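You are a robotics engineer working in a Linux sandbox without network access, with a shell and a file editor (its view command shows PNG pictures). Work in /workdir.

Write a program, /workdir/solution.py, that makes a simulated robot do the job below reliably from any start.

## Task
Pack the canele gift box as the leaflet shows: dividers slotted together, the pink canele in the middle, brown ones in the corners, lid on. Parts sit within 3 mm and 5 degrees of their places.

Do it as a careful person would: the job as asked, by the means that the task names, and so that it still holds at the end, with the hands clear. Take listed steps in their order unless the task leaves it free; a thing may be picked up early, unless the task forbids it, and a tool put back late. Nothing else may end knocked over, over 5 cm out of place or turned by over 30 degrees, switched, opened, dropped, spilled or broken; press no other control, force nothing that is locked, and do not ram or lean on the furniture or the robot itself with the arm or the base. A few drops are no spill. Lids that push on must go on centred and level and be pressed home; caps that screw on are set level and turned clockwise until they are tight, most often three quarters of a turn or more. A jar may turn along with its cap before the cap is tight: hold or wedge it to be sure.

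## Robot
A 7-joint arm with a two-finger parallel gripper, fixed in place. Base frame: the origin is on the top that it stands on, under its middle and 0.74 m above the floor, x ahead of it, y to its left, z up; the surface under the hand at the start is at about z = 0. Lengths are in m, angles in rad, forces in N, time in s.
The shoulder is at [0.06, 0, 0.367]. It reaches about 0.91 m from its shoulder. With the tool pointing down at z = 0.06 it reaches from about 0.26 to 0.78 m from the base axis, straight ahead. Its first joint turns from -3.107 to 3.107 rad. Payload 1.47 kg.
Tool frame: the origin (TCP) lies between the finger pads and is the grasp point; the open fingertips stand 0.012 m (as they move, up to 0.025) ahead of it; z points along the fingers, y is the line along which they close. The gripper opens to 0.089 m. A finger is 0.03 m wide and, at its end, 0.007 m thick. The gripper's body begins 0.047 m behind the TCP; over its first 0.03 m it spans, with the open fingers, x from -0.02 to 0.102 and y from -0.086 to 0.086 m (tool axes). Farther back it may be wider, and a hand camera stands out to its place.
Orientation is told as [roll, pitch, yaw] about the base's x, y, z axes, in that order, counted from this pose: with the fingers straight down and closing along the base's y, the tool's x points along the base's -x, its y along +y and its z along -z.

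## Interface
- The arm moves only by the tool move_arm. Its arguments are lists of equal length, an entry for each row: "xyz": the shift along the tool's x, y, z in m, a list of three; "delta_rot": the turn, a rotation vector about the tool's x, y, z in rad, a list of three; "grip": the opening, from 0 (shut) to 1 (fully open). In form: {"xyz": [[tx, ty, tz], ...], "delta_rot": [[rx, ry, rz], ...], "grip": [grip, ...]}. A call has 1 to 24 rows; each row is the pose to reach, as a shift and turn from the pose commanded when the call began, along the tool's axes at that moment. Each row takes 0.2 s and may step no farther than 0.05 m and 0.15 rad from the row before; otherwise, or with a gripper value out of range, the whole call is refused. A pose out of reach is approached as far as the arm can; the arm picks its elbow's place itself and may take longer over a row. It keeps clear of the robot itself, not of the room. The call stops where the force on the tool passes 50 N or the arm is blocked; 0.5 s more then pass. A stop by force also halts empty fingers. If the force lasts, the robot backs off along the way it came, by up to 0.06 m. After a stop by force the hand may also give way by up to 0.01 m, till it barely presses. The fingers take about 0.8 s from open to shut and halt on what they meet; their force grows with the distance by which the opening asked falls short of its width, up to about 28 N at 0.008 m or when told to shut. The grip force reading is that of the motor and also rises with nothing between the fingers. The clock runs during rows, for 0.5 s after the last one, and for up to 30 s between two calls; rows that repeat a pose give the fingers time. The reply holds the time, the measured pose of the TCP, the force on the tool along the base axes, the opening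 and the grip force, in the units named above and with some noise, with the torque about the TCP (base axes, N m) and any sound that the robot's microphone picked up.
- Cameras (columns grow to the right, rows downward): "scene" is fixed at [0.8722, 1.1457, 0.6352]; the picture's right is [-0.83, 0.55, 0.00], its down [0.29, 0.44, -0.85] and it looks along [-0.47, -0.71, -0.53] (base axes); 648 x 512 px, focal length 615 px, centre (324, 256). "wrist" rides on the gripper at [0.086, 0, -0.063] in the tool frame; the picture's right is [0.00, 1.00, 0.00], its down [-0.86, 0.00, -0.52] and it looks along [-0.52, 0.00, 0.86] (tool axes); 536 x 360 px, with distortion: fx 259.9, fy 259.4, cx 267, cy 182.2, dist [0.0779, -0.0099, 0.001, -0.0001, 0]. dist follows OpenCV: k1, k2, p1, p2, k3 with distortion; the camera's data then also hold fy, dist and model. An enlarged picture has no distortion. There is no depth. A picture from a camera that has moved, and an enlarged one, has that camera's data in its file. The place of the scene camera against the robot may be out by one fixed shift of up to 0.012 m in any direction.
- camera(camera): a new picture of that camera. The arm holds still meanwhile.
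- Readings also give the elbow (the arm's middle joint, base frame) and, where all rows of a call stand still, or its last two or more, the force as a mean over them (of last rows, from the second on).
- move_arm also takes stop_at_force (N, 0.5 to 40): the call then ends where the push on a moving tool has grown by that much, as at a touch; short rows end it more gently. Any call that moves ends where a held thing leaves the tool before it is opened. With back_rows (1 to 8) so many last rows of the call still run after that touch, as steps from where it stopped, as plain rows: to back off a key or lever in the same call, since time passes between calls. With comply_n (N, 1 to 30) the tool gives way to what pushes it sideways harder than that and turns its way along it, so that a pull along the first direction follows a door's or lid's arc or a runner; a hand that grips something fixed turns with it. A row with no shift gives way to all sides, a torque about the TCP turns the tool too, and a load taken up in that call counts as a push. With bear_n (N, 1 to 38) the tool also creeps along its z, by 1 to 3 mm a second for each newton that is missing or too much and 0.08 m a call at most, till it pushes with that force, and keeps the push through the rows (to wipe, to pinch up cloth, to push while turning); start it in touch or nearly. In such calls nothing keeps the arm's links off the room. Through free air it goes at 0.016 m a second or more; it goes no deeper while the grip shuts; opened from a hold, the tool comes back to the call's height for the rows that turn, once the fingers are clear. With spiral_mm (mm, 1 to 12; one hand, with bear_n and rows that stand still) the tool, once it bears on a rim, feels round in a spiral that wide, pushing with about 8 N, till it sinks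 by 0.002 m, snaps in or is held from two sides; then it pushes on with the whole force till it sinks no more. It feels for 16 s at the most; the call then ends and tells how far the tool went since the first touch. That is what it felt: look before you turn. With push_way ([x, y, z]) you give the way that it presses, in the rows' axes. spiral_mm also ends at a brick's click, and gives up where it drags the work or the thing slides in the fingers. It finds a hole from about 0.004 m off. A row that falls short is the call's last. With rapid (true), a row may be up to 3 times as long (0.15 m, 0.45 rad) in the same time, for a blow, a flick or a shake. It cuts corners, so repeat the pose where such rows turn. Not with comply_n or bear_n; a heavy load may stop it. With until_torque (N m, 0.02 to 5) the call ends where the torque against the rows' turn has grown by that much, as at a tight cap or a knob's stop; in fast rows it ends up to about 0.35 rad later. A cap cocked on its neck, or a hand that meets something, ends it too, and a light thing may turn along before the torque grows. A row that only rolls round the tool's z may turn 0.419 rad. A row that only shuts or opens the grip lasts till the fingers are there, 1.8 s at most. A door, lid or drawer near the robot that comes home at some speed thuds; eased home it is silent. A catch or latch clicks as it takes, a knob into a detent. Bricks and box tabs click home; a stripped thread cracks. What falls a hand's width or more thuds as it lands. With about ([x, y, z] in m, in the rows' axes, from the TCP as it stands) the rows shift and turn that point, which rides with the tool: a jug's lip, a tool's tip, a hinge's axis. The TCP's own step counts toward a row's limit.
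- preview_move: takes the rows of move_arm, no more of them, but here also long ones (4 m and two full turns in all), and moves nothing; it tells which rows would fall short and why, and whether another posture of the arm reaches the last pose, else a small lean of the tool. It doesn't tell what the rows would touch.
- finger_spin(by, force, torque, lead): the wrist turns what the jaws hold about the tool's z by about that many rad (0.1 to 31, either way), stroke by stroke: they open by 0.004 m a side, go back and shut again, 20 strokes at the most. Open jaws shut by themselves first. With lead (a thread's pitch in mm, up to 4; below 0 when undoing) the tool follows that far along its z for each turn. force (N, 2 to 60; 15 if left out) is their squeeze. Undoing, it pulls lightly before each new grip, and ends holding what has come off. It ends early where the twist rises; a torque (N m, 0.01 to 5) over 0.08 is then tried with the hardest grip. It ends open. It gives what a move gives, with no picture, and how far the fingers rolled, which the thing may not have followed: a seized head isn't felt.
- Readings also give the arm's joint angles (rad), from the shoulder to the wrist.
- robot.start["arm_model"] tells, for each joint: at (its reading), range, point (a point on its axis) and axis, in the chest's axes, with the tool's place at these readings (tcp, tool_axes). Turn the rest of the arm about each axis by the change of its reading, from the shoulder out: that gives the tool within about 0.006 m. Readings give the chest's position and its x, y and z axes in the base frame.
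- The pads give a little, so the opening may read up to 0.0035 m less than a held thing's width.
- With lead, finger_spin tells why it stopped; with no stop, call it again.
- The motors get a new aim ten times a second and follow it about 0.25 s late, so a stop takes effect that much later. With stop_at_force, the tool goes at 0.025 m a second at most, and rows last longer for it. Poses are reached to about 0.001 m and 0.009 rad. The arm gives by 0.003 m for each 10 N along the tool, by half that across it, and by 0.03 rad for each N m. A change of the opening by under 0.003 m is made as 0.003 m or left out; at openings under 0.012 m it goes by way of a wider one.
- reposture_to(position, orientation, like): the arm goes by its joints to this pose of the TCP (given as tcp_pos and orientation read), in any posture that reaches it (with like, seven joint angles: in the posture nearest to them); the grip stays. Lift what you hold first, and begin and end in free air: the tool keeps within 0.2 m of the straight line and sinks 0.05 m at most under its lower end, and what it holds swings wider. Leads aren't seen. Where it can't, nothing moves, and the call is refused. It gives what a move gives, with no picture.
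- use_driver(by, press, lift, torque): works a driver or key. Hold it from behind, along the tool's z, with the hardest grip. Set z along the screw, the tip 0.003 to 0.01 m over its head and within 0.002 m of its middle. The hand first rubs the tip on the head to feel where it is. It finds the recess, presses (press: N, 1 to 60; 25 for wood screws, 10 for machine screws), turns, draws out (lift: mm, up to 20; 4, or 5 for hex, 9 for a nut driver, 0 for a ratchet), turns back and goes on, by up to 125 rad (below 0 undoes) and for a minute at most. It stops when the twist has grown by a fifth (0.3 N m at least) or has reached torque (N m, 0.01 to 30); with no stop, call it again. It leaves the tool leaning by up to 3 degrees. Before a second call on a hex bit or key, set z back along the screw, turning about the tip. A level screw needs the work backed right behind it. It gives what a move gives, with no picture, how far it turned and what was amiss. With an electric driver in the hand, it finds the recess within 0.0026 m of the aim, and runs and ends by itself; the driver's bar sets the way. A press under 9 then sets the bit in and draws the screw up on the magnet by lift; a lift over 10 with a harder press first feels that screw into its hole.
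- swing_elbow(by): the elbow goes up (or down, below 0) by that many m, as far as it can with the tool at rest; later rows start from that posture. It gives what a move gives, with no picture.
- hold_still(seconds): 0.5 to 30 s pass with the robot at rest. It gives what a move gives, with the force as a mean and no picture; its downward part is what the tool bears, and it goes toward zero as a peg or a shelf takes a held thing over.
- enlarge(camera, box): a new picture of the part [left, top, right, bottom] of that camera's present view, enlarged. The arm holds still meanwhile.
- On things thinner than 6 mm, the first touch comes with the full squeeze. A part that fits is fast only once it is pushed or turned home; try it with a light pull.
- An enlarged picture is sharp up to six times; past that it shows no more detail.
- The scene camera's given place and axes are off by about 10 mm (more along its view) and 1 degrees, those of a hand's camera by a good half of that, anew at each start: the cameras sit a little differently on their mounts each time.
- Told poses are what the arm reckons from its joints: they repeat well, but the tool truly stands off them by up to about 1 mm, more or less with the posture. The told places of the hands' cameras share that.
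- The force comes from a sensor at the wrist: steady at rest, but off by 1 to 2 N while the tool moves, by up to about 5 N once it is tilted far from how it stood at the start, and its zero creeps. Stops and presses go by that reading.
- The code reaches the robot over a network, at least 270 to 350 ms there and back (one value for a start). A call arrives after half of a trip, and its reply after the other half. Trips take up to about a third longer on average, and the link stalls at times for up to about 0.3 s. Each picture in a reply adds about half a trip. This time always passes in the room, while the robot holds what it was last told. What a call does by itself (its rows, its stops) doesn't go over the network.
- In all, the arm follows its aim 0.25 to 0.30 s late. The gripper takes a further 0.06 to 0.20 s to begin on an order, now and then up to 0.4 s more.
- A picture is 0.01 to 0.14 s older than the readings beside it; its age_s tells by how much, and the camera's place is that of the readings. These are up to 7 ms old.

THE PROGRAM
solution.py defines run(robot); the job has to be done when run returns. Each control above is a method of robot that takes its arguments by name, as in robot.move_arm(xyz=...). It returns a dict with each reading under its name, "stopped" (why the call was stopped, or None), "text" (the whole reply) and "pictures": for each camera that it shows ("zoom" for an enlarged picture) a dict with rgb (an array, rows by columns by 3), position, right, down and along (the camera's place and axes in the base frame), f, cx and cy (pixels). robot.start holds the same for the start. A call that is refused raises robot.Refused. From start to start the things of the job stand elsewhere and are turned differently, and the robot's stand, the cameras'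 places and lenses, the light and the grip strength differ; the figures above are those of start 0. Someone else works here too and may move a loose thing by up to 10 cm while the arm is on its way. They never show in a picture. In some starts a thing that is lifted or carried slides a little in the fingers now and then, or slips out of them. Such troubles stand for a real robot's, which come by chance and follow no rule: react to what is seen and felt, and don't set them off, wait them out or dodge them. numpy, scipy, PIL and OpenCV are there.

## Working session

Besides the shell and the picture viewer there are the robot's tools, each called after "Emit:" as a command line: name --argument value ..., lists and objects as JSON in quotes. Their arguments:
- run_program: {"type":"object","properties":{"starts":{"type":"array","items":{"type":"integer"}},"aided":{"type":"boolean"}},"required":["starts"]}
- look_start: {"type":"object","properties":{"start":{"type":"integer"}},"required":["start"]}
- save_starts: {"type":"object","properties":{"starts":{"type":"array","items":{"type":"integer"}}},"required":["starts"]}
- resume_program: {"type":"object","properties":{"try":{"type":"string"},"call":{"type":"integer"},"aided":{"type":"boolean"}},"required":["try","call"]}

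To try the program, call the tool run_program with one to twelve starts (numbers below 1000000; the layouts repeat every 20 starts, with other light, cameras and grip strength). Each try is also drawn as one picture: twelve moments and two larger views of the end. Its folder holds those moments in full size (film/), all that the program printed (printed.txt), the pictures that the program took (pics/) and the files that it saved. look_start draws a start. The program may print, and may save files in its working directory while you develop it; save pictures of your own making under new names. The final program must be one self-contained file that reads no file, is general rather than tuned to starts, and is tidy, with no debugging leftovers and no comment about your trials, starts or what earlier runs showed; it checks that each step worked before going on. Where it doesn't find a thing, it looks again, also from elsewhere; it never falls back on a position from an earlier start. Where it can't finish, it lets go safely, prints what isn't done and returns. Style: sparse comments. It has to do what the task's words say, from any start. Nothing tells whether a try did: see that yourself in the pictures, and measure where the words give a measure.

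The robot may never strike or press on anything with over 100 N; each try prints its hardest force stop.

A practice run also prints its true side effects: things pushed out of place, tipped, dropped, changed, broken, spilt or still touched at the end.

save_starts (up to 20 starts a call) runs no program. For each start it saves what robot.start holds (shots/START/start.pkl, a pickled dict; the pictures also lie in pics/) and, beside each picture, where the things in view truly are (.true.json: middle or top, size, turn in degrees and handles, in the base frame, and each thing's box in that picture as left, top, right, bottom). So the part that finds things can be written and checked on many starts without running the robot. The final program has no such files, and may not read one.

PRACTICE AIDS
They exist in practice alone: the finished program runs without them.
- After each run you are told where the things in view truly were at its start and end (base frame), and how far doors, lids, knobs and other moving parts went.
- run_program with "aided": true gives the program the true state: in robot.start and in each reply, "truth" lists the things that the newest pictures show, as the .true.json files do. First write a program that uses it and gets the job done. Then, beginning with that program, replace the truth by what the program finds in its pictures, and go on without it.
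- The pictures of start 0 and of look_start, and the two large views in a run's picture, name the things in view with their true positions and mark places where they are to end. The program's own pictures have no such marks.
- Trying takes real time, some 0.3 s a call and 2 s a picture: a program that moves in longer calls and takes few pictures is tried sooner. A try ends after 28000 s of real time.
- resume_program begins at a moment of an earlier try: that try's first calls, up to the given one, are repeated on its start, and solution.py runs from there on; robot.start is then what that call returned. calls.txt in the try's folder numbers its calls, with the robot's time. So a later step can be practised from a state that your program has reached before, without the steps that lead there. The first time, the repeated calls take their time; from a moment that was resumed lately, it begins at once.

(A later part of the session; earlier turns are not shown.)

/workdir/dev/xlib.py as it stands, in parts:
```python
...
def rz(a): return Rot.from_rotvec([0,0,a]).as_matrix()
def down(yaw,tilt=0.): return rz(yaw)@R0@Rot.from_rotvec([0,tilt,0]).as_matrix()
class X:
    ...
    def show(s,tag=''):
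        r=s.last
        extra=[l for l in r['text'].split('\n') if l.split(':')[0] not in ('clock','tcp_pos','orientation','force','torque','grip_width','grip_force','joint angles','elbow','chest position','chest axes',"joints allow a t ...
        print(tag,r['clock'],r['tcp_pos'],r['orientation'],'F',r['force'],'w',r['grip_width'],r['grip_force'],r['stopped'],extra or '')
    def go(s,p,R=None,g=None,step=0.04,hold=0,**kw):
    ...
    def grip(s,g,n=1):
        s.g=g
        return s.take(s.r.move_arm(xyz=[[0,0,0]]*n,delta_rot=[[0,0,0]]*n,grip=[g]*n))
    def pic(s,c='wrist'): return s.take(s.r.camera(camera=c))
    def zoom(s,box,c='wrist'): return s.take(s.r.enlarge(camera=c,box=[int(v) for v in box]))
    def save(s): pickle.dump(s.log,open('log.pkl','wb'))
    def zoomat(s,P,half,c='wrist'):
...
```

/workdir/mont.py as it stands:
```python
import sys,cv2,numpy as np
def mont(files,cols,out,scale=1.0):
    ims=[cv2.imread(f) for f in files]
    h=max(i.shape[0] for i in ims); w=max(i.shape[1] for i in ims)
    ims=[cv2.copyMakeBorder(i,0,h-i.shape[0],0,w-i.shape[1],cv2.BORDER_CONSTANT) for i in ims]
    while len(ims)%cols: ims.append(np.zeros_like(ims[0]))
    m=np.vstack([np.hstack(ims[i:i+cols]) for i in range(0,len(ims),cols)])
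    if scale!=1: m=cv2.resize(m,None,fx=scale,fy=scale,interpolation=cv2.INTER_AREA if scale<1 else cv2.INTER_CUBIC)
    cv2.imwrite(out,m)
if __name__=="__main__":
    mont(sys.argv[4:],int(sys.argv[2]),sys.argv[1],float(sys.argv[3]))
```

View /workdir/m1.png

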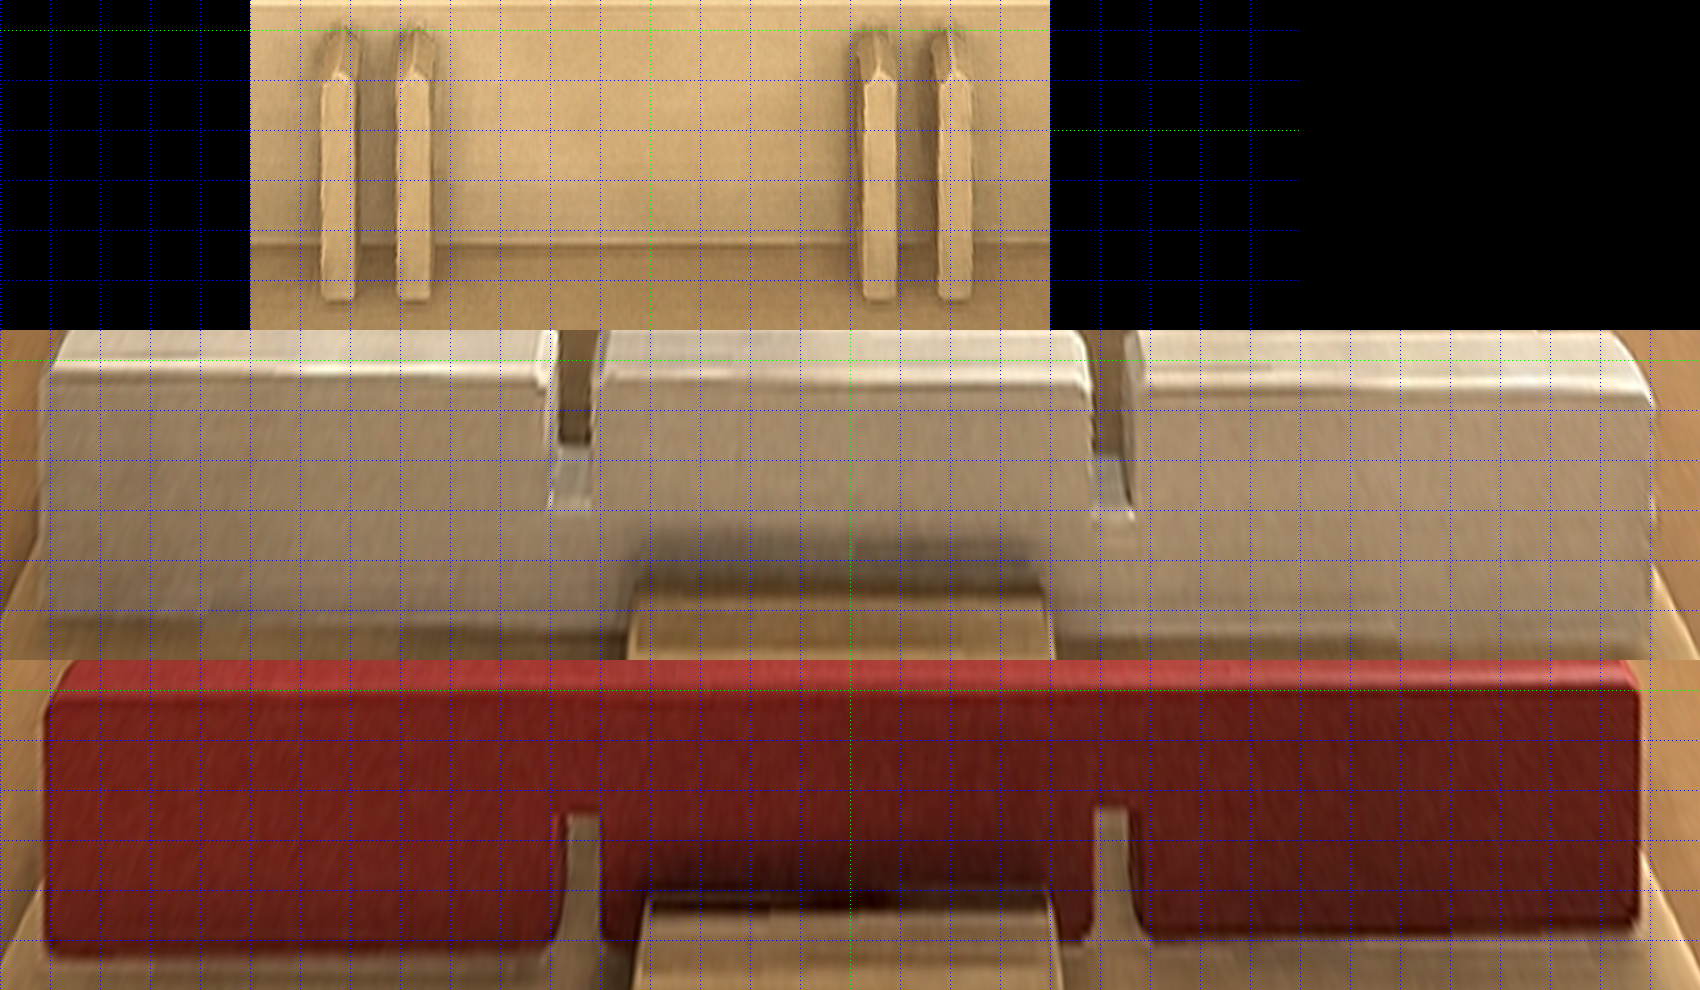

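View /workdir/m2.png

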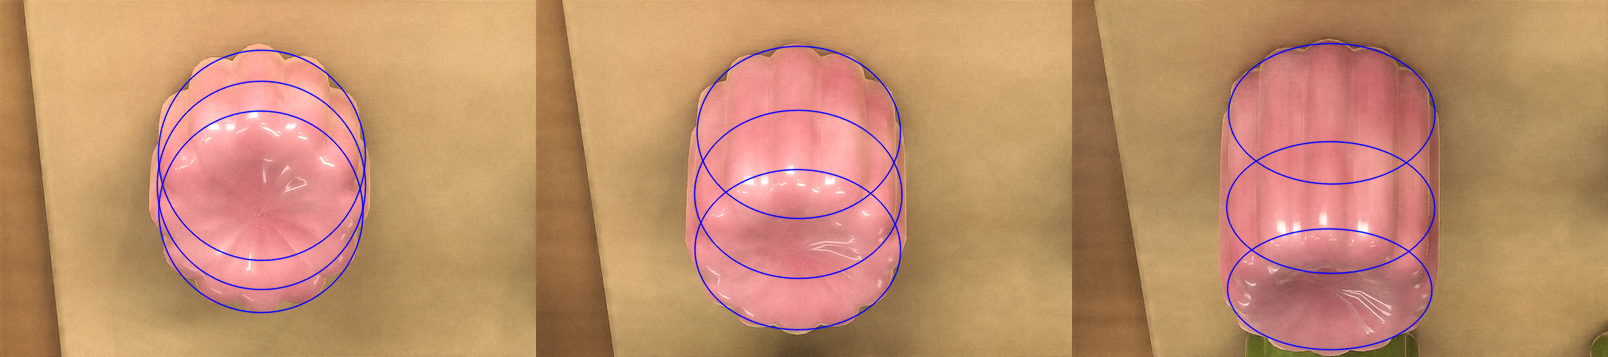

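```bash
cd /workdir && cat > dev/e4.py <<'EOF'
def run(robot):
    x=X(robot)
    tr=robot.start['truth']
    T={t['name']:t for t in tr}
    b=np.array([0.4058,0.3736,0]); by=np.radians(83.45-90)
    x.go([b[0],b[1],0.32])
    x.go([b[0],b[1],0.25],down(-1.5))
    R=down(np.radians(6.2)-np.pi)
    x.go([0.4147,0.5247,0.10],R,g=0.2)
    x.go([0.4147,0.5247,0.047],R,step=0.02,stop_at_force=5); x.show('at div'); x.pic()
    x.grip(0); x.show('shut'); x.zoom([100,0,436,224])
    x.go([0.4147,0.5247,0.09],step=0.02); x.show('lift'); x.pic(); x.zoomat([0.45,0.52,0.06],0.12,'scene')
    Rb=rz(by); R=down(by-np.pi/2); P=b+Rb@[-0.0275,0,0]
    x.go(P+[0,0,0.09],R); x.go(P+[0,0,0.076],R); x.show('hover'); x.pic(); x.zoom([200,0,334,90]); x.zoomat(P+[0,0,0.04],0.09,'scene')
    for z in (0.069,0.066,0.063,0.06,0.05,0.044,0.040):
        x.go(P+[0,0,z],step=0.003,stop_at_force=6,hold=2); x.show('in')
    x.grip(0.15); x.show('open'); x.go(P+[0,0,0.10]); x.pic()
    cs=[t for t in tr if t['name'].endswith('canele')]
    R=down(-np.pi)
    for t,ws in ((cs[8],(0.039,0.036,0.033,0.030)),(cs[7],(0.037,0.034,0.031,0.028)),(cs[5],(0.038,0.035,0.032)),(cs[4],(0.0,))):
        c=np.array(t['centre'][:2])+[0.0005,0.0005]
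        x.go(np.r_[c,0.10],R,g=0.55)
        x.go(np.r_[c,0.057],R,step=0.02); x.show(t['name']+str(c))
        for w in ws:
            x.grip(w/0.0888); x.show('  w %.3f'%w)
        x.go(np.r_[c,0.08],step=0.01,hold=3); x.show('  lifted'); x.pic()
        x.go(np.r_[c,0.055],step=0.005,stop_at_force=3); x.show('  down')
        x.grip(0.55); x.go(np.r_[c,0.10]); x.zoomat(np.r_[c,0.03],0.03)
    x.save()
EOF
cat dev/xlib.py dev/e4.py > solution.py
```

```text
(no output)
```

Emit:
run_program --starts '[1]' --aided true

```text
start 1: the program ran to its end; ended at 108 s after 69 calls; force stops 0; side effects: bite matcha broken; picture: runs/009_start1/film.png
truly, at the start (base frame, m): paulownia box middle [0.405, 0.373, 0.016], turned 83.0 degrees; box divider middle [0.414, 0.524, 0.023], turned -174.0 degrees; box divider middle [0.41, 0.557, 0.023], turned -174.0 degrees; box divider middle [0.407, 0.591, 0.023], turned -174.0 degrees; box divider middle [0.403, 0.625, 0.023], turned -174.0 degrees; plain canele middle [0.33, 0.045, 0.029], turned 21.0 degrees; plain canele middle [0.325, 0.13, 0.029], turned 107.0 degrees; plain canele middle [0.325, 0.205, 0.029], turned 124.0 degrees; plain canele middle [0.4, 0.055, 0.029], turned 141.0 degrees; matcha canele middle [0.4, 0.13, 0.029], turned 158.0 degrees; matcha canele middle [0.4, 0.205, 0.029], turned 175.0 degrees; matcha canele middle [0.475, 0.055, 0.029], turned -168.0 degrees; matcha canele middle [0.475, 0.13, 0.029], turned -151.0 degrees; berry canele middle [0.475, 0.205, 0.029], turned -134.0 degrees; wooden box lid middle [0.396, 0.768, 0.036], turned 178.0 degrees; canele box leaflet middle [0.158, 0.382, 0.133], turned 89.0 degrees
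truly, at the end (base frame, m): paulownia box middle [0.405, 0.373, 0.016], turned 83.0 degrees; box divider middle [0.379, 0.376, 0.019], turned -97.0 degrees; box divider middle [0.41, 0.558, 0.023], turned -174.0 degrees; box divider middle [0.406, 0.592, 0.023], turned -174.0 degrees; box divider middle [0.403, 0.626, 0.023], turned -174.0 degrees; plain canele middle [0.33, 0.045, 0.029], turned 21.0 degrees; plain canele middle [0.325, 0.13, 0.029], turned 107.0 degrees; plain canele middle [0.325, 0.205, 0.029], turned 124.0 degrees; plain canele middle [0.4, 0.055, 0.029], turned 141.0 degrees; matcha canele middle [0.4, 0.131, 0.029], turned 158.0 degrees; matcha canele middle [0.37, 0.212, 0.029], turned 175.0 degrees; matcha canele middle [0.475, 0.055, 0.029], turned -168.0 degrees; matcha canele middle [0.476, 0.13, 0.029], turned -151.0 degrees; berry canele middle [0.475, 0.205, 0.029], turned -134.0 degrees; wooden box lid middle [0.396, 0.768, 0.036], turned 178.0 degrees; canele board middle [0.4, 0.13, 0.005], turned 90.0 degrees
force: [-0.19, 0.12, 0.16]']
  w 0.034 66.1 [0.4747, 0.1307, 0.0567] [0.005, -0.003, -3.136] F [-0.2, 0.1, 0.2] w 0.034 0.4 None ['mean force: [-0.17, 0.1, 0.23]']
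  w 0.031 67.5 [0.4747, 0.1307, 0.0568] [0.005, -0.003, -3.136] F [-0.2, 0.1, 0.5] w 0.0328 6.0 None ['mean force: [-0.21, 0.11, 0.41]']
  w 0.028 68.8 [0.4747, 0.1307, 0.0569] [0.005, -0.003, -3.136] F [-0.2, 0.2, 0.4] w 0.032 13.8 None ['mean force: [-0.2, 0.13, 0.45]']
  lifted 71.0 [0.4754, 0.1304, 0.0806] [0.005, -0.002, -3.138] F [-0.1, 0.0, -0.2] w 0.032 13.8 None ['mean force: [-0.15, -0.07, -0.25]']
  down 74.0 [0.4761, 0.1301, 0.0569] [0.005, -0.002, -3.138] F [-0.2, 0.3, 0.2] w 0.032 13.5 stopped in row 6: the force on the tool changed by as much as was asked; the commanded pose now lies on the row's line, as far along as the tool got ["stopped in row 6: the force on the tool changed by as much as was asked; the commanded pose now lies on the row's line, as far along as the tool got"]
matcha canele[0.4005 0.2055] 80.8 [0.3999, 0.206, 0.0567] [0.0, 0.002, 3.136] F [-0.1, -0.1, 0.0] w 0.0492 0.0 None 
  w 0.038 82.4 [0.3999, 0.2061, 0.0567] [0.0, 0.002, 3.136] F [-0.1, 0.2, 0.0] w 0.038 0.0 None ['mean force: [-0.04, 0.06, 0.02]']
  w 0.035 84.1 [0.3999, 0.2061, 0.0567] [0.0, 0.002, 3.138] F [0.1, 0.1, 0.0] w 0.0352 0.1 None ['mean force: [-0.02, 0.07, 0.03]']
  w 0.032 85.8 [0.3998, 0.2061, 0.0566] [0.0, 0.002, 3.138] F [-0.1, 0.1, 0.0] w 0.032 0.0 None ['mean force: [-0.03, 0.07, 0.03]']
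  lifted 88.0 [0.4, 0.206, 0.0797] [0.0, 0.002, 3.138] F [-0.2, -0.1, 0.0] w 0.032 0.0 None ['mean force: [-0.23, -0.19, 0.04]']
  down 90.5 [0.4005, 0.206, 0.0546] [0.0, 0.002, 3.136] F [-0.2, 0.0, 0.0] w 0.032 0.1 None 
matcha canele[0.4005 0.1305] 97.3 [0.401, 0.1304, 0.0566] [-0.003, -0.004, -3.14] F [0.0, 0.2, 0.2] w 0.0492 0.1 None 
  w 0.000 98.9 [0.401, 0.1305, 0.0567] [-0.003, -0.004, -3.14] F [-0.4, 0.1, 0.7] w 0.0288 27.9 None ['mean force: [-0.25, 0.14, 0.43]']
  lifted 101.1 [0.4002, 0.1307, 0.0799] [-0.003, -0.004, -3.14] F [-0.2, 0.2, -0.4] w 0.0276 27.8 None ['mean force: [-0.32, 0.12, -0.22]']
  down 104.0 [0.4008, 0.1311, 0.0566] [-0.003, -0.004, -3.14] F [-0.1, -0.1, 0.4] w 0.0276 28.2 stopped in row 5: the force on the tool changed by as much as was asked; the commanded pose now lies on the row's line, as far along as the tool got ["stopped in row 5: the force on the tool changed by as much as was asked; the commanded pose now lies on the row's line, as far along as the tool got"]
```

```bash
cd /workdir && d=$(ls -d runs/* | tail -1); head -n 22 $d/printed.txt;  f=($(ls $d/pics/*.png)); python3 mont.py m1.png 4 0.8 ${f[@]:2:16}
```

```text
at div 11.6 [0.4148, 0.5244, 0.047] [0.0, -0.002, -3.032] F [-0.2, -0.1, 0.0] w 0.0176 0.0 None 
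shut 13.8 [0.4146, 0.5246, 0.0472] [-0.002, -0.002, -3.032] F [-0.2, -0.1, 0.1] w 0.0028 24.9 None ['mean force: [-0.17, -0.1, 0.0]']
lift 16.0 [0.4145, 0.5244, 0.09] [0.0, -0.002, -3.032] F [-0.3, 0.0, -0.1] w 0.0028 25.2 None 
hover 21.4 [0.3787, 0.3766, 0.0762] [0.002, 0.0, -1.688] F [-0.2, -0.3, 0.1] w 0.0028 25.1 None 
in 25.3 [0.3786, 0.3765, 0.0692] [0.002, 0.0, -1.688] F [0.0, 0.1, 0.1] w 0.0028 24.8 None ['mean force: [-0.03, 0.21, 0.02]']
in 27.1 [0.3779, 0.3768, 0.0661] [0.002, 0.0, -1.688] F [0.0, 0.1, 0.0] w 0.0028 25.1 None ['mean force: [0.01, -0.01, -0.02]']
in 28.9 [0.3788, 0.3774, 0.0633] [0.002, 0.0, -1.688] F [-0.2, 0.1, 0.1] w 0.0028 24.5 None ['mean force: [-0.18, 0.14, 0.11]']
in 30.7 [0.3784, 0.3767, 0.0602] [0.002, 0.0, -1.688] F [-0.2, 0.1, -0.1] w 0.0028 25.2 None ['mean force: [-0.11, 0.18, -0.12]']
in 32.9 [0.3782, 0.3765, 0.0493] [0.002, 0.0, -1.688] F [0.0, 0.2, 0.1] w 0.0028 24.6 None ['mean force: [-0.03, 0.21, 0.03]']
in 34.6 [0.3785, 0.3769, 0.044] [0.002, 0.0, -1.688] F [-0.1, 0.3, 0.0] w 0.0028 24.3 None ['mean force: [-0.07, 0.22, -0.03]']
in 36.2 [0.3792, 0.3778, 0.0432] [0.002, 0.0, -1.688] F [-0.4, -0.1, 0.6] w 0.0028 25.3 stopped in row 3: the force on the tool changed by as much as was asked; the commanded pose now lies on the row's line, as far along as the tool got ["stopped in row 3: the force on the tool changed by as much as was asked; the commanded pose now lies on the row's line, as far along as the tool got"]
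open 37.6 [0.3792, 0.3777, 0.0431] [0.002, 0.0, -1.688] F [-0.2, 0.0, 0.0] w 0.0128 0.0 None ['mean force: [-0.28, -0.02, 0.02]']
berry canele[0.4755 0.2055] 44.4 [0.4758, 0.2059, 0.0574] [-0.004, -0.002, -3.137] F [-0.2, 0.1, 0.1] w 0.0488 0.1 None 
  w 0.039 46.0 [0.4755, 0.2058, 0.0575] [-0.004, 0.0, 3.138] F [-0.3, -0.1, 0.0] w 0.0388 0.1 None ['mean force: [-0.32, -0.01, 0.02]']
  w 0.036 47.7 [0.4755, 0.2058, 0.0575] [-0.004, 0.0, 3.138] F [-0.4, -0.1, 0.0] w 0.036 0.1 None ['mean force: [-0.35, -0.02, 0.01]']
  w 0.033 49.6 [0.4755, 0.2058, 0.0575] [-0.004, 0.0, 3.138] F [-0.3, 0.0, 0.0] w 0.0332 0.2 None ['mean force: [-0.33, -0.05, 0.04]']
  w 0.030 50.9 [0.4755, 0.2058, 0.0575] [-0.004, 0.0, 3.138] F [-0.4, 0.0, 0.2] w 0.0316 5.9 None ['mean force: [-0.35, -0.05, 0.18]']
  lifted 53.1 [0.4755, 0.2056, 0.08] [-0.004, 0.0, 3.138] F [-0.1, -0.1, -0.4] w 0.0316 5.5 None ['mean force: [-0.11, 0.0, -0.23]']
  down 56.1 [0.4763, 0.2054, 0.0572] [-0.004, 0.0, 3.138] F [-0.4, 0.0, 0.4] w 0.0316 5.7 stopped in row 6: the force on the tool changed by as much as was asked; the commanded pose now lies on the row's line, as far along as the tool got ["stopped in row 6: the force on the tool changed by as much as was asked; the commanded pose now lies on the row's line, as far along as the tool got"]
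matcha canele[0.4755 0.1305] 62.8 [0.475, 0.1308, 0.0568] [0.005, -0.003, -3.136] F [-0.1, 0.1, 0.1] w 0.0492 0.2 None 
  w 0.037 64.2 [0.4747, 0.1307, 0.0567] [0.005, -0.003, -3.136] F [-0.2, 0.1, 0.2] w 0.0372 0.1 None ['mean force: [-0.19, 0.12, 0.16]']
  w 0.034 66.1 [0.4747, 0.1307, 0.0567] [0.005, -0.003, -3.136] F [-0.2, 0.1, 0.2] w 0.034 0.4 None ['mean force: [-0.17, 0.1, 0.23]']
```

View /workdir/m1.png

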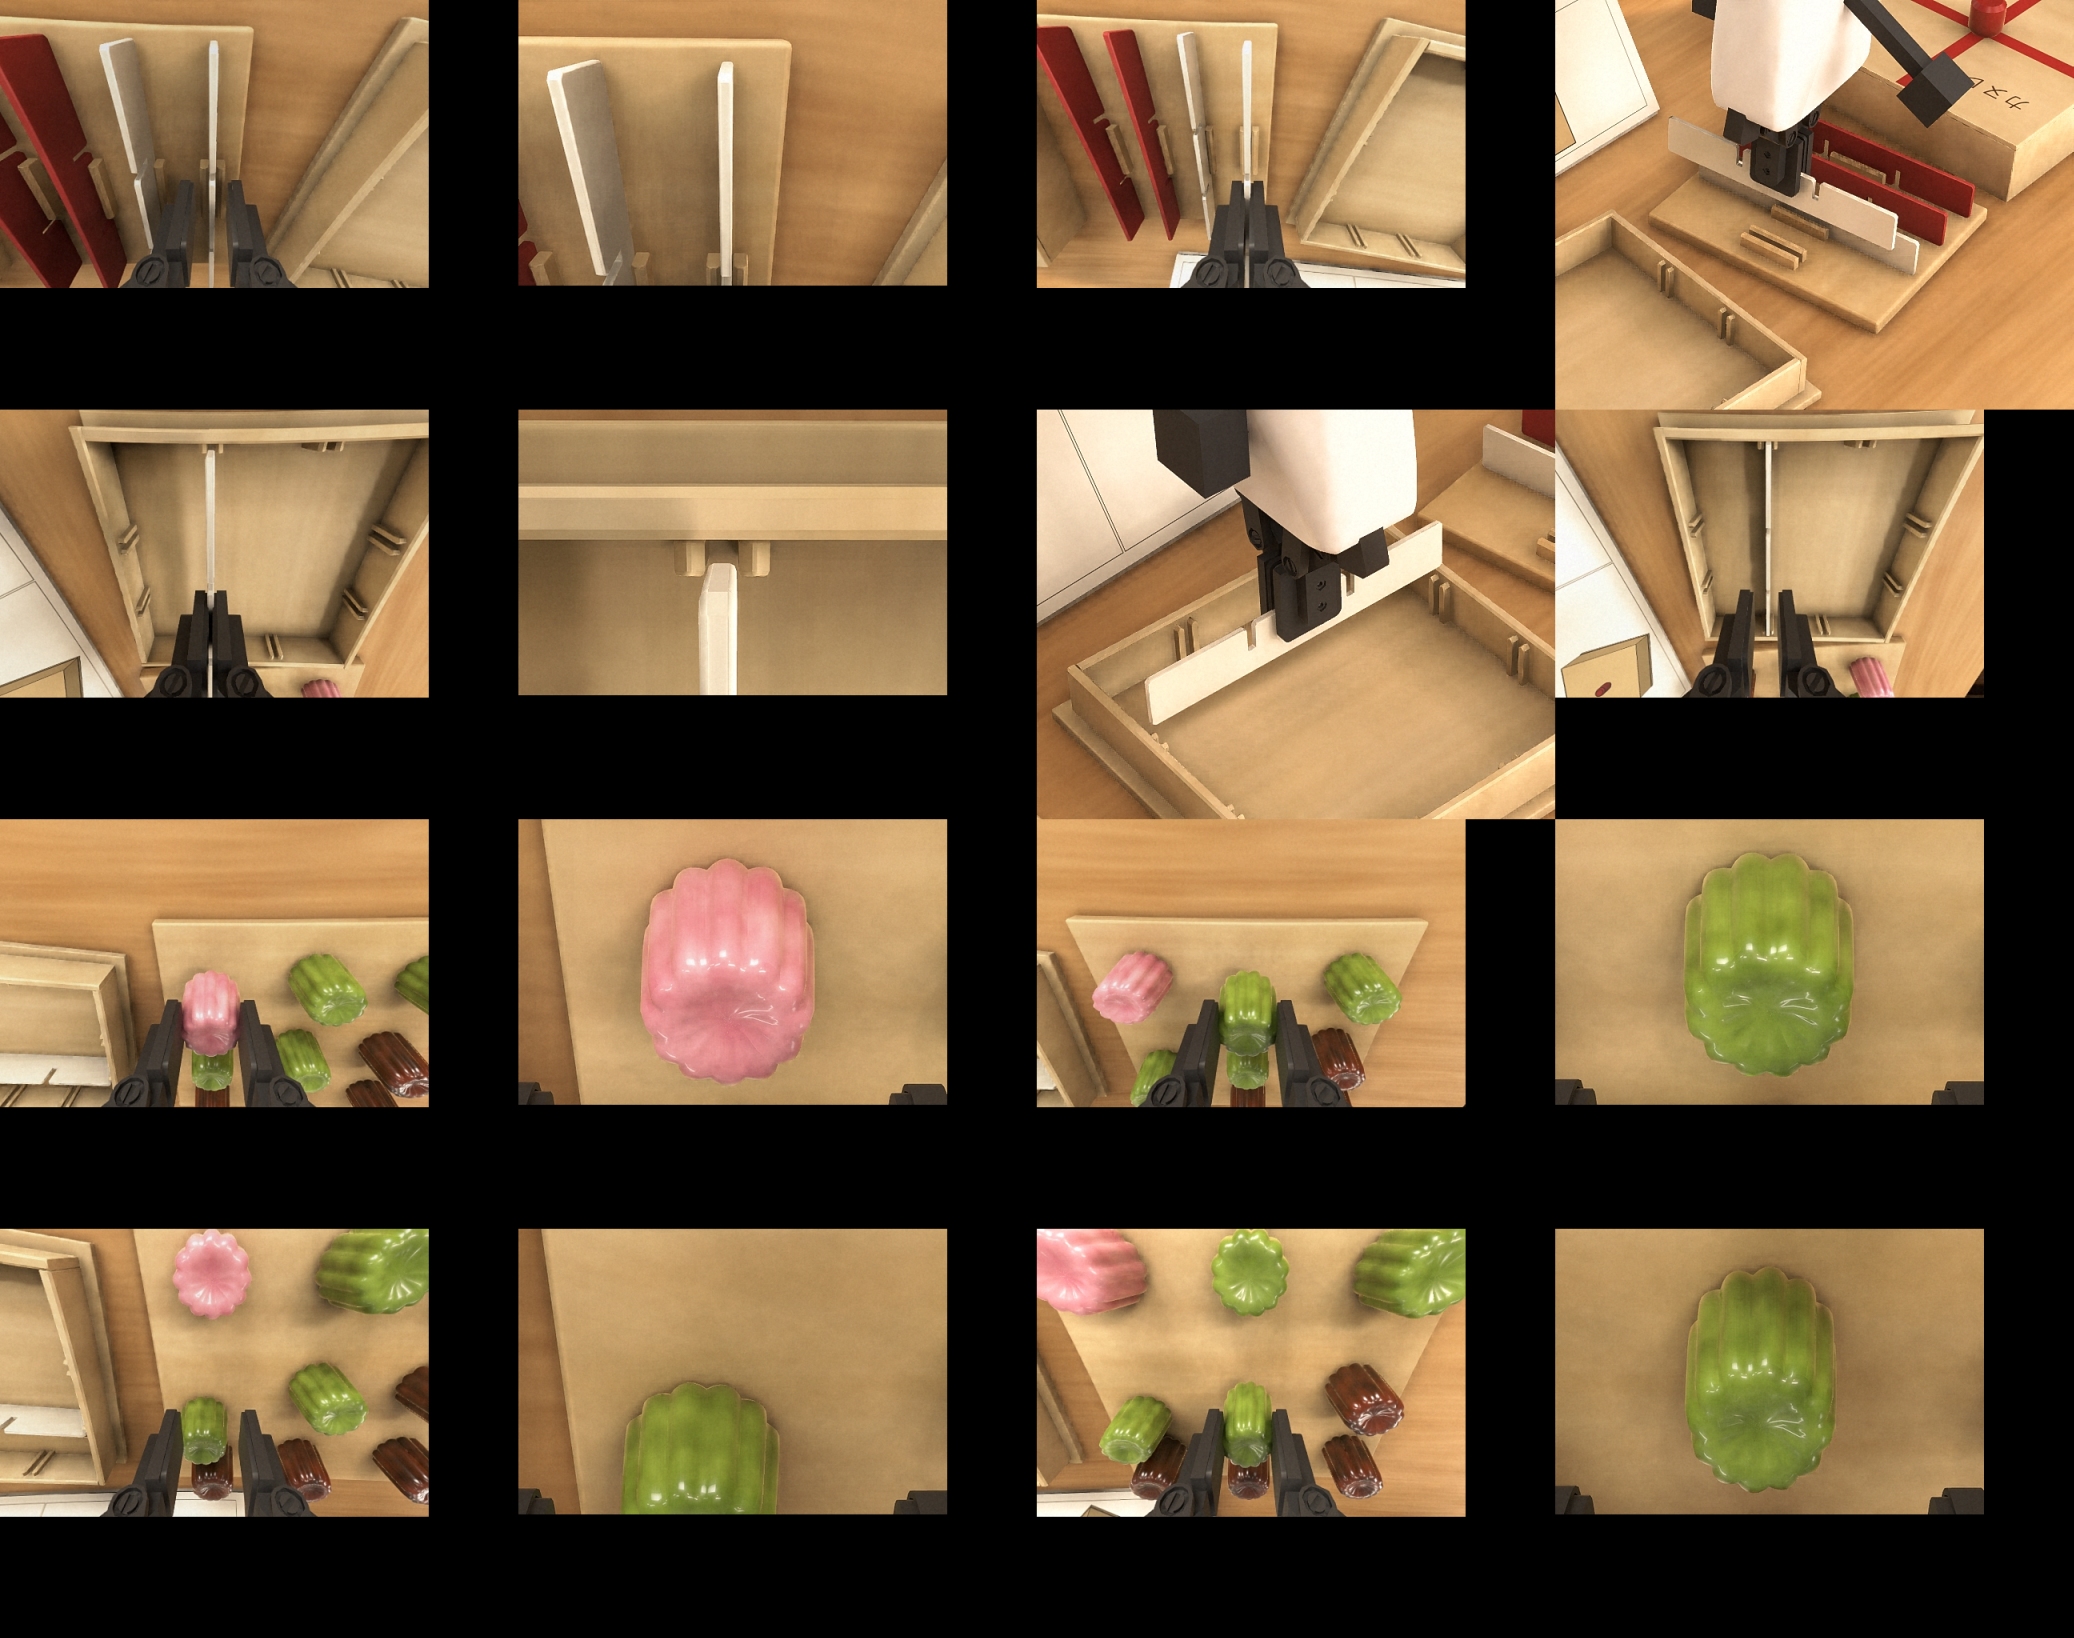

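```bash
cd /workdir && cat > dev/e5.py <<'EOF'
def wrap(a): return (a+np.pi)%(2*np.pi)-np.pi
def run(robot):
    x=X(robot)
    tr=robot.start['truth']
    T={t['name']:t for t in tr}
    b=np.array(T['paulownia box']['centre']); lid=np.array(T['wooden box lid']['centre'])
    az=np.arctan2(b[1],b[0]-0.06)
    n=0.0 if b[1]>0 else -np.pi/2
    by=n+wrap(4*(np.radians(T['paulownia box']['yaw'])-n))/4
    x.go([x.p[0],x.p[1],0.34]); x.show('up')
    a0=np.arctan2(x.p[1],x.p[0]-0.06); psi=-np.pi-x.last['joint angles'][6]; psi=psi+wrap(0-a0-psi)
    dy=wrap(n-az)-np.pi-psi+wrap(az-a0)
    p0=x.p.copy(); p1=np.r_[b[:2],0.34]
    x.go(p1,down(dy/3)); x.go(p1,down(2*dy/3)); x.go(np.r_[b[:2],0.28],down(dy)); print(x.last['joint angles'],x.last['elbow'])
    x.zoom([0,0,536,360])
    for dy,z,off in ((-np.pi/2,0.18,0.02),(0,0.15,0.02),(np.pi/2,0.18,0.02),(0,0.09,0.0)):
        R=down(by+np.pi+dy)
        x.go(np.r_[b[:2],z]+R[:,0]*off,R)
        x.zoom([80,0,456,252] if z>0.1 else [0,0,536,360])
    d=[t for t in tr if t['name']=='box divider']
    c=np.mean([t['centre'] for t in d],0); dy=n+wrap(2*(np.radians(d[0]['yaw'])-n))/2
    R=down(dy+np.pi)
    x.go(np.r_[c[:2],0.16],R); x.zoom([80,0,456,252])
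    for t in (d[1],d[2]):
        x.go(np.r_[t['centre'][:2],0.08],R); x.zoom([40,0,496,306])
    a=np.arctan2(lid[1],lid[0]-0.06)
    x.go(np.r_[c[:2],0.16],down(a+np.pi))
    for tilt in (0,10,20,30,40):
        R=down(a+np.pi,np.radians(tilt))
        p=np.r_[lid[:2],0.075]
        r=robot.preview_move(xyz=[(x.cR.T@(p-x.cp)).tolist()],delta_rot=[Rot.from_matrix(x.cR.T@R).as_rotvec().tolist()],grip=[1.0])
        print(tilt,R[:,2],np.hypot(lid[0]-0.06,lid[1]),{k:v for k,v in r.items() if k!='truth'})
    R=down(a+np.pi,np.radians(35))
    x.go(np.r_[lid[:2],0.075]-0.10*R[:,2],R); x.show('lid'); print(x.last['joint angles'],x.last['elbow']); x.zoom([0,0,536,360])
    x.go(np.r_[lid[:2],0.075]-0.04*R[:,2],R); x.show('lid'); print(x.last['joint angles'],x.last['elbow']); x.zoom([0,0,536,360])
    R=down(n+np.pi)
    x.go(np.r_[c[:2],0.16],R)
    cs=[t for t in tr if t['name'].endswith('canele')]
    c=np.array(cs[4]['centre'])
    x.go(np.r_[c[:2],0.21]+R[:,0]*0.03,R); x.zoom([0,0,536,360])
    for t in (cs[8],cs[6],cs[0],cs[2]):
        c=np.array(t['centre'])
        if t is cs[6]:
            x.go(np.r_[c[:2],0.10]-R[:,0]*0.06,R); x.zoomat(c,0.04)
        x.go(np.r_[c[:2],0.085],R); x.zoomat(c,0.04)
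    x.save()
EOF
cat dev/xlib.py dev/e5.py > solution.py
```

```text
(no output)
```

Emit:
run_program --starts '[37]' --aided true

```text
start 37: the program ran to its end; ended at 57 s after 42 calls; force stops 0; side effects: none; picture: runs/010_start37/film.png
truly, at the start (base frame, m): paulownia box middle [0.409, 0.326, 0.016], turned 97.0 degrees; box divider middle [0.4, 0.474, 0.023], turned -180.0 degrees; box divider middle [0.4, 0.508, 0.023], turned -180.0 degrees; box divider middle [0.4, 0.542, 0.023], turned -180.0 degrees; box divider middle [0.4, 0.576, 0.023], turned -180.0 degrees; plain canele middle [0.325, 0.005, 0.029], turned 90.0 degrees; plain canele middle [0.325, 0.08, 0.029], turned 107.0 degrees; plain canele middle [0.325, 0.155, 0.029], turned 124.0 degrees; plain canele middle [0.389, 0.004, 0.029], turned -55.0 degrees; matcha canele middle [0.4, 0.08, 0.029], turned 158.0 degrees; matcha canele middle [0.4, 0.155, 0.029], turned 175.0 degrees; matcha canele middle [0.475, 0.005, 0.029], turned -168.0 degrees; matcha canele middle [0.475, 0.08, 0.029], turned -151.0 degrees; berry canele middle [0.475, 0.155, 0.029], turned -134.0 degrees; wooden box lid middle [0.469, 0.736, 0.036], turned -35.0 degrees; canele box leaflet middle [0.159, 0.369, 0.133], turned 91.0 degrees
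truly, at the end (base frame, m): paulownia box middle [0.409, 0.326, 0.016], turned 97.0 degrees; box divider middle [0.4, 0.474, 0.023], turned -180.0 degrees; box divider middle [0.4, 0.508, 0.023], turned -180.0 degrees; box divider middle [0.4, 0.542, 0.023], turned -180.0 degrees; box divider middle [0.4, 0.576, 0.023], turned -180.0 degrees; plain canele middle [0.325, 0.005, 0.029], turned 90.0 degrees; plain canele middle [0.325, 0.08, 0.029], turned 107.0 degrees; plain canele middle [0.325, 0.155, 0.029], turned 124.0 degrees; plain canele middle [0.389, 0.004, 0.029], turned -55.0 degrees; matcha canele middle [0.4, 0.08, 0.029], turned 158.0 degrees; matcha canele middle [0.4, 0.155, 0.029], turned 175.0 degrees; matcha canele middle [0.475, 0.005, 0.029], turned -168.0 degrees; matcha canele middle [0.475, 0.08, 0.029], turned -151.0 degrees; berry canele middle [0.475, 0.155, 0.029], turned -134.0 degrees; wooden box lid middle [0.469, 0.736, 0.036], turned -35.0 degrees; canele board middle [0.4, 0.08, 0.005], turned 90.0 degrees
up 1.1 [0.2034, 0.2923, 0.3394] [0.0, 0.0, 0.002] F [0.1, 0.0, -0.5] w 0.0888 0.1 None 
[0.719, 0.072, 0.033, 2.096, -0.003, 0.97, 0.757] [0.1141, 0.05, 0.655]
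0 [ 0.  0. -1.] 0.8420077196795763 {'stopped': None, 'text': 'would fall short: row 1 (row 1: the arm is stretched; short by 0.128 m and 0.0 rad; no clear posture reaches the last pose from here)', 'would fall short': 'row 1 (row 1: the arm is stretched; short by 0.128 m and 0.0 rad; no clear posture reaches the last pose from here)', 'pictures': {}}
10 [ 0.0843  0.1518 -0.9848] 0.8420077196795763 {'stopped': None, 'text': 'would fall short: row 1 (row 1: the arm is stretched; short by 0.102 m and 0.07 rad; no clear posture reaches the last pose from here)', 'would fall short': 'row 1 (row 1: the arm is stretched; short by 0.102 m and 0.07 rad; no clear posture reaches the last pose from here)', 'pictures': {}}
20 [ 0.1661  0.299  -0.9397] 0.8420077196795763 {'stopped': None, 'text': 'would fall short: row 1 (row 1: the arm is stretched; short by 0.065 m and 0.087 rad; no clear posture reaches the last pose from here)', 'would fall short': 'row 1 (row 1: the arm is stretched; short by 0.065 m and 0.087 rad; no clear posture reaches the last pose from here)', 'pictures': {}}
30 [ 0.2429  0.4371 -0.866 ] 0.8420077196795763 {'stopped': None, 'text': 'would fall short: row 1 (row 1: the arm is stretched; short by 0.022 m and 0.052 rad; no clear posture reaches the last pose from here)', 'would fall short': 'row 1 (row 1: the arm is stretched; short by 0.022 m and 0.052 rad; no clear posture reaches the last pose from here)', 'pictures': {}}
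40 [ 0.3122  0.5619 -0.766 ] 0.8420077196795763 {'stopped': None, 'text': 'every row is in reach', 'every row is in reach': '', 'pictures': {}}
lid 36.0 [0.4408, 0.6859, 0.1575] [-0.004, 0.609, -2.082] F [-0.2, 0.1, 0.0] w 0.0888 0.0 None 
[0.923, 0.998, 0.176, 1.295, -0.377, 0.264, 0.248] [0.2178, 0.2239, 0.4821]
lid 37.9 [0.458, 0.7164, 0.1075] [-0.005, 0.609, -2.082] F [-0.5, 0.0, -0.4] w 0.0888 0.1 None 
[0.951, 1.267, 0.192, 0.942, -0.353, 0.344, 0.188] [0.223, 0.2458, 0.4051]
```

```bash
cd /workdir && d=$(ls -d runs/* | tail -1); f=($(ls $d/pics/*.png)); python3 mont.py m1.png 4 0.8 ${f[@]:2:16}
```

```text
(no output)
```

View /workdir/m1.png

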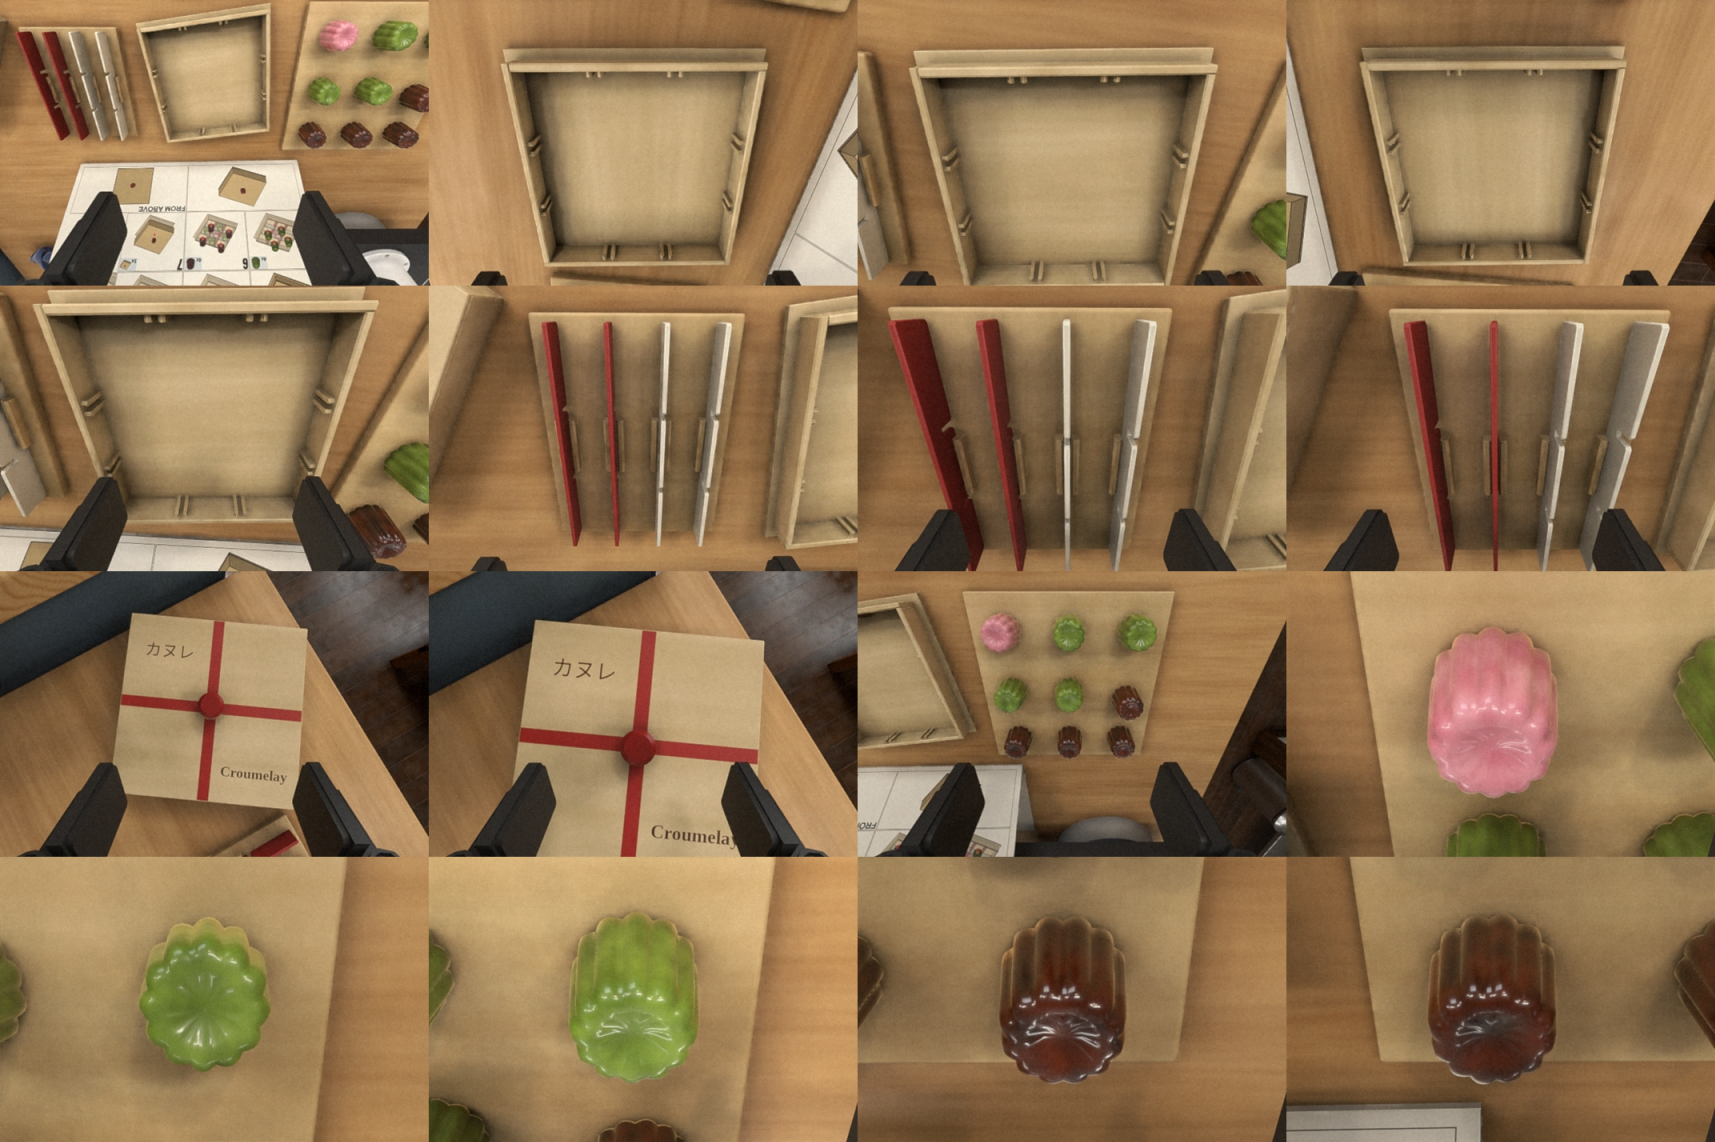

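```bash
cd /workdir && sed -i 's/^def run(robot):/import builtins\ndef print(*a): builtins.print(*a,file=open("out.txt","a"))\ndef run(robot):/; s/for tilt in (0,10,20,30,40):/for tilt in ():/' dev/e5.py && cat dev/xlib.py dev/e5.py > solution.py
```

```text
(no output)
```

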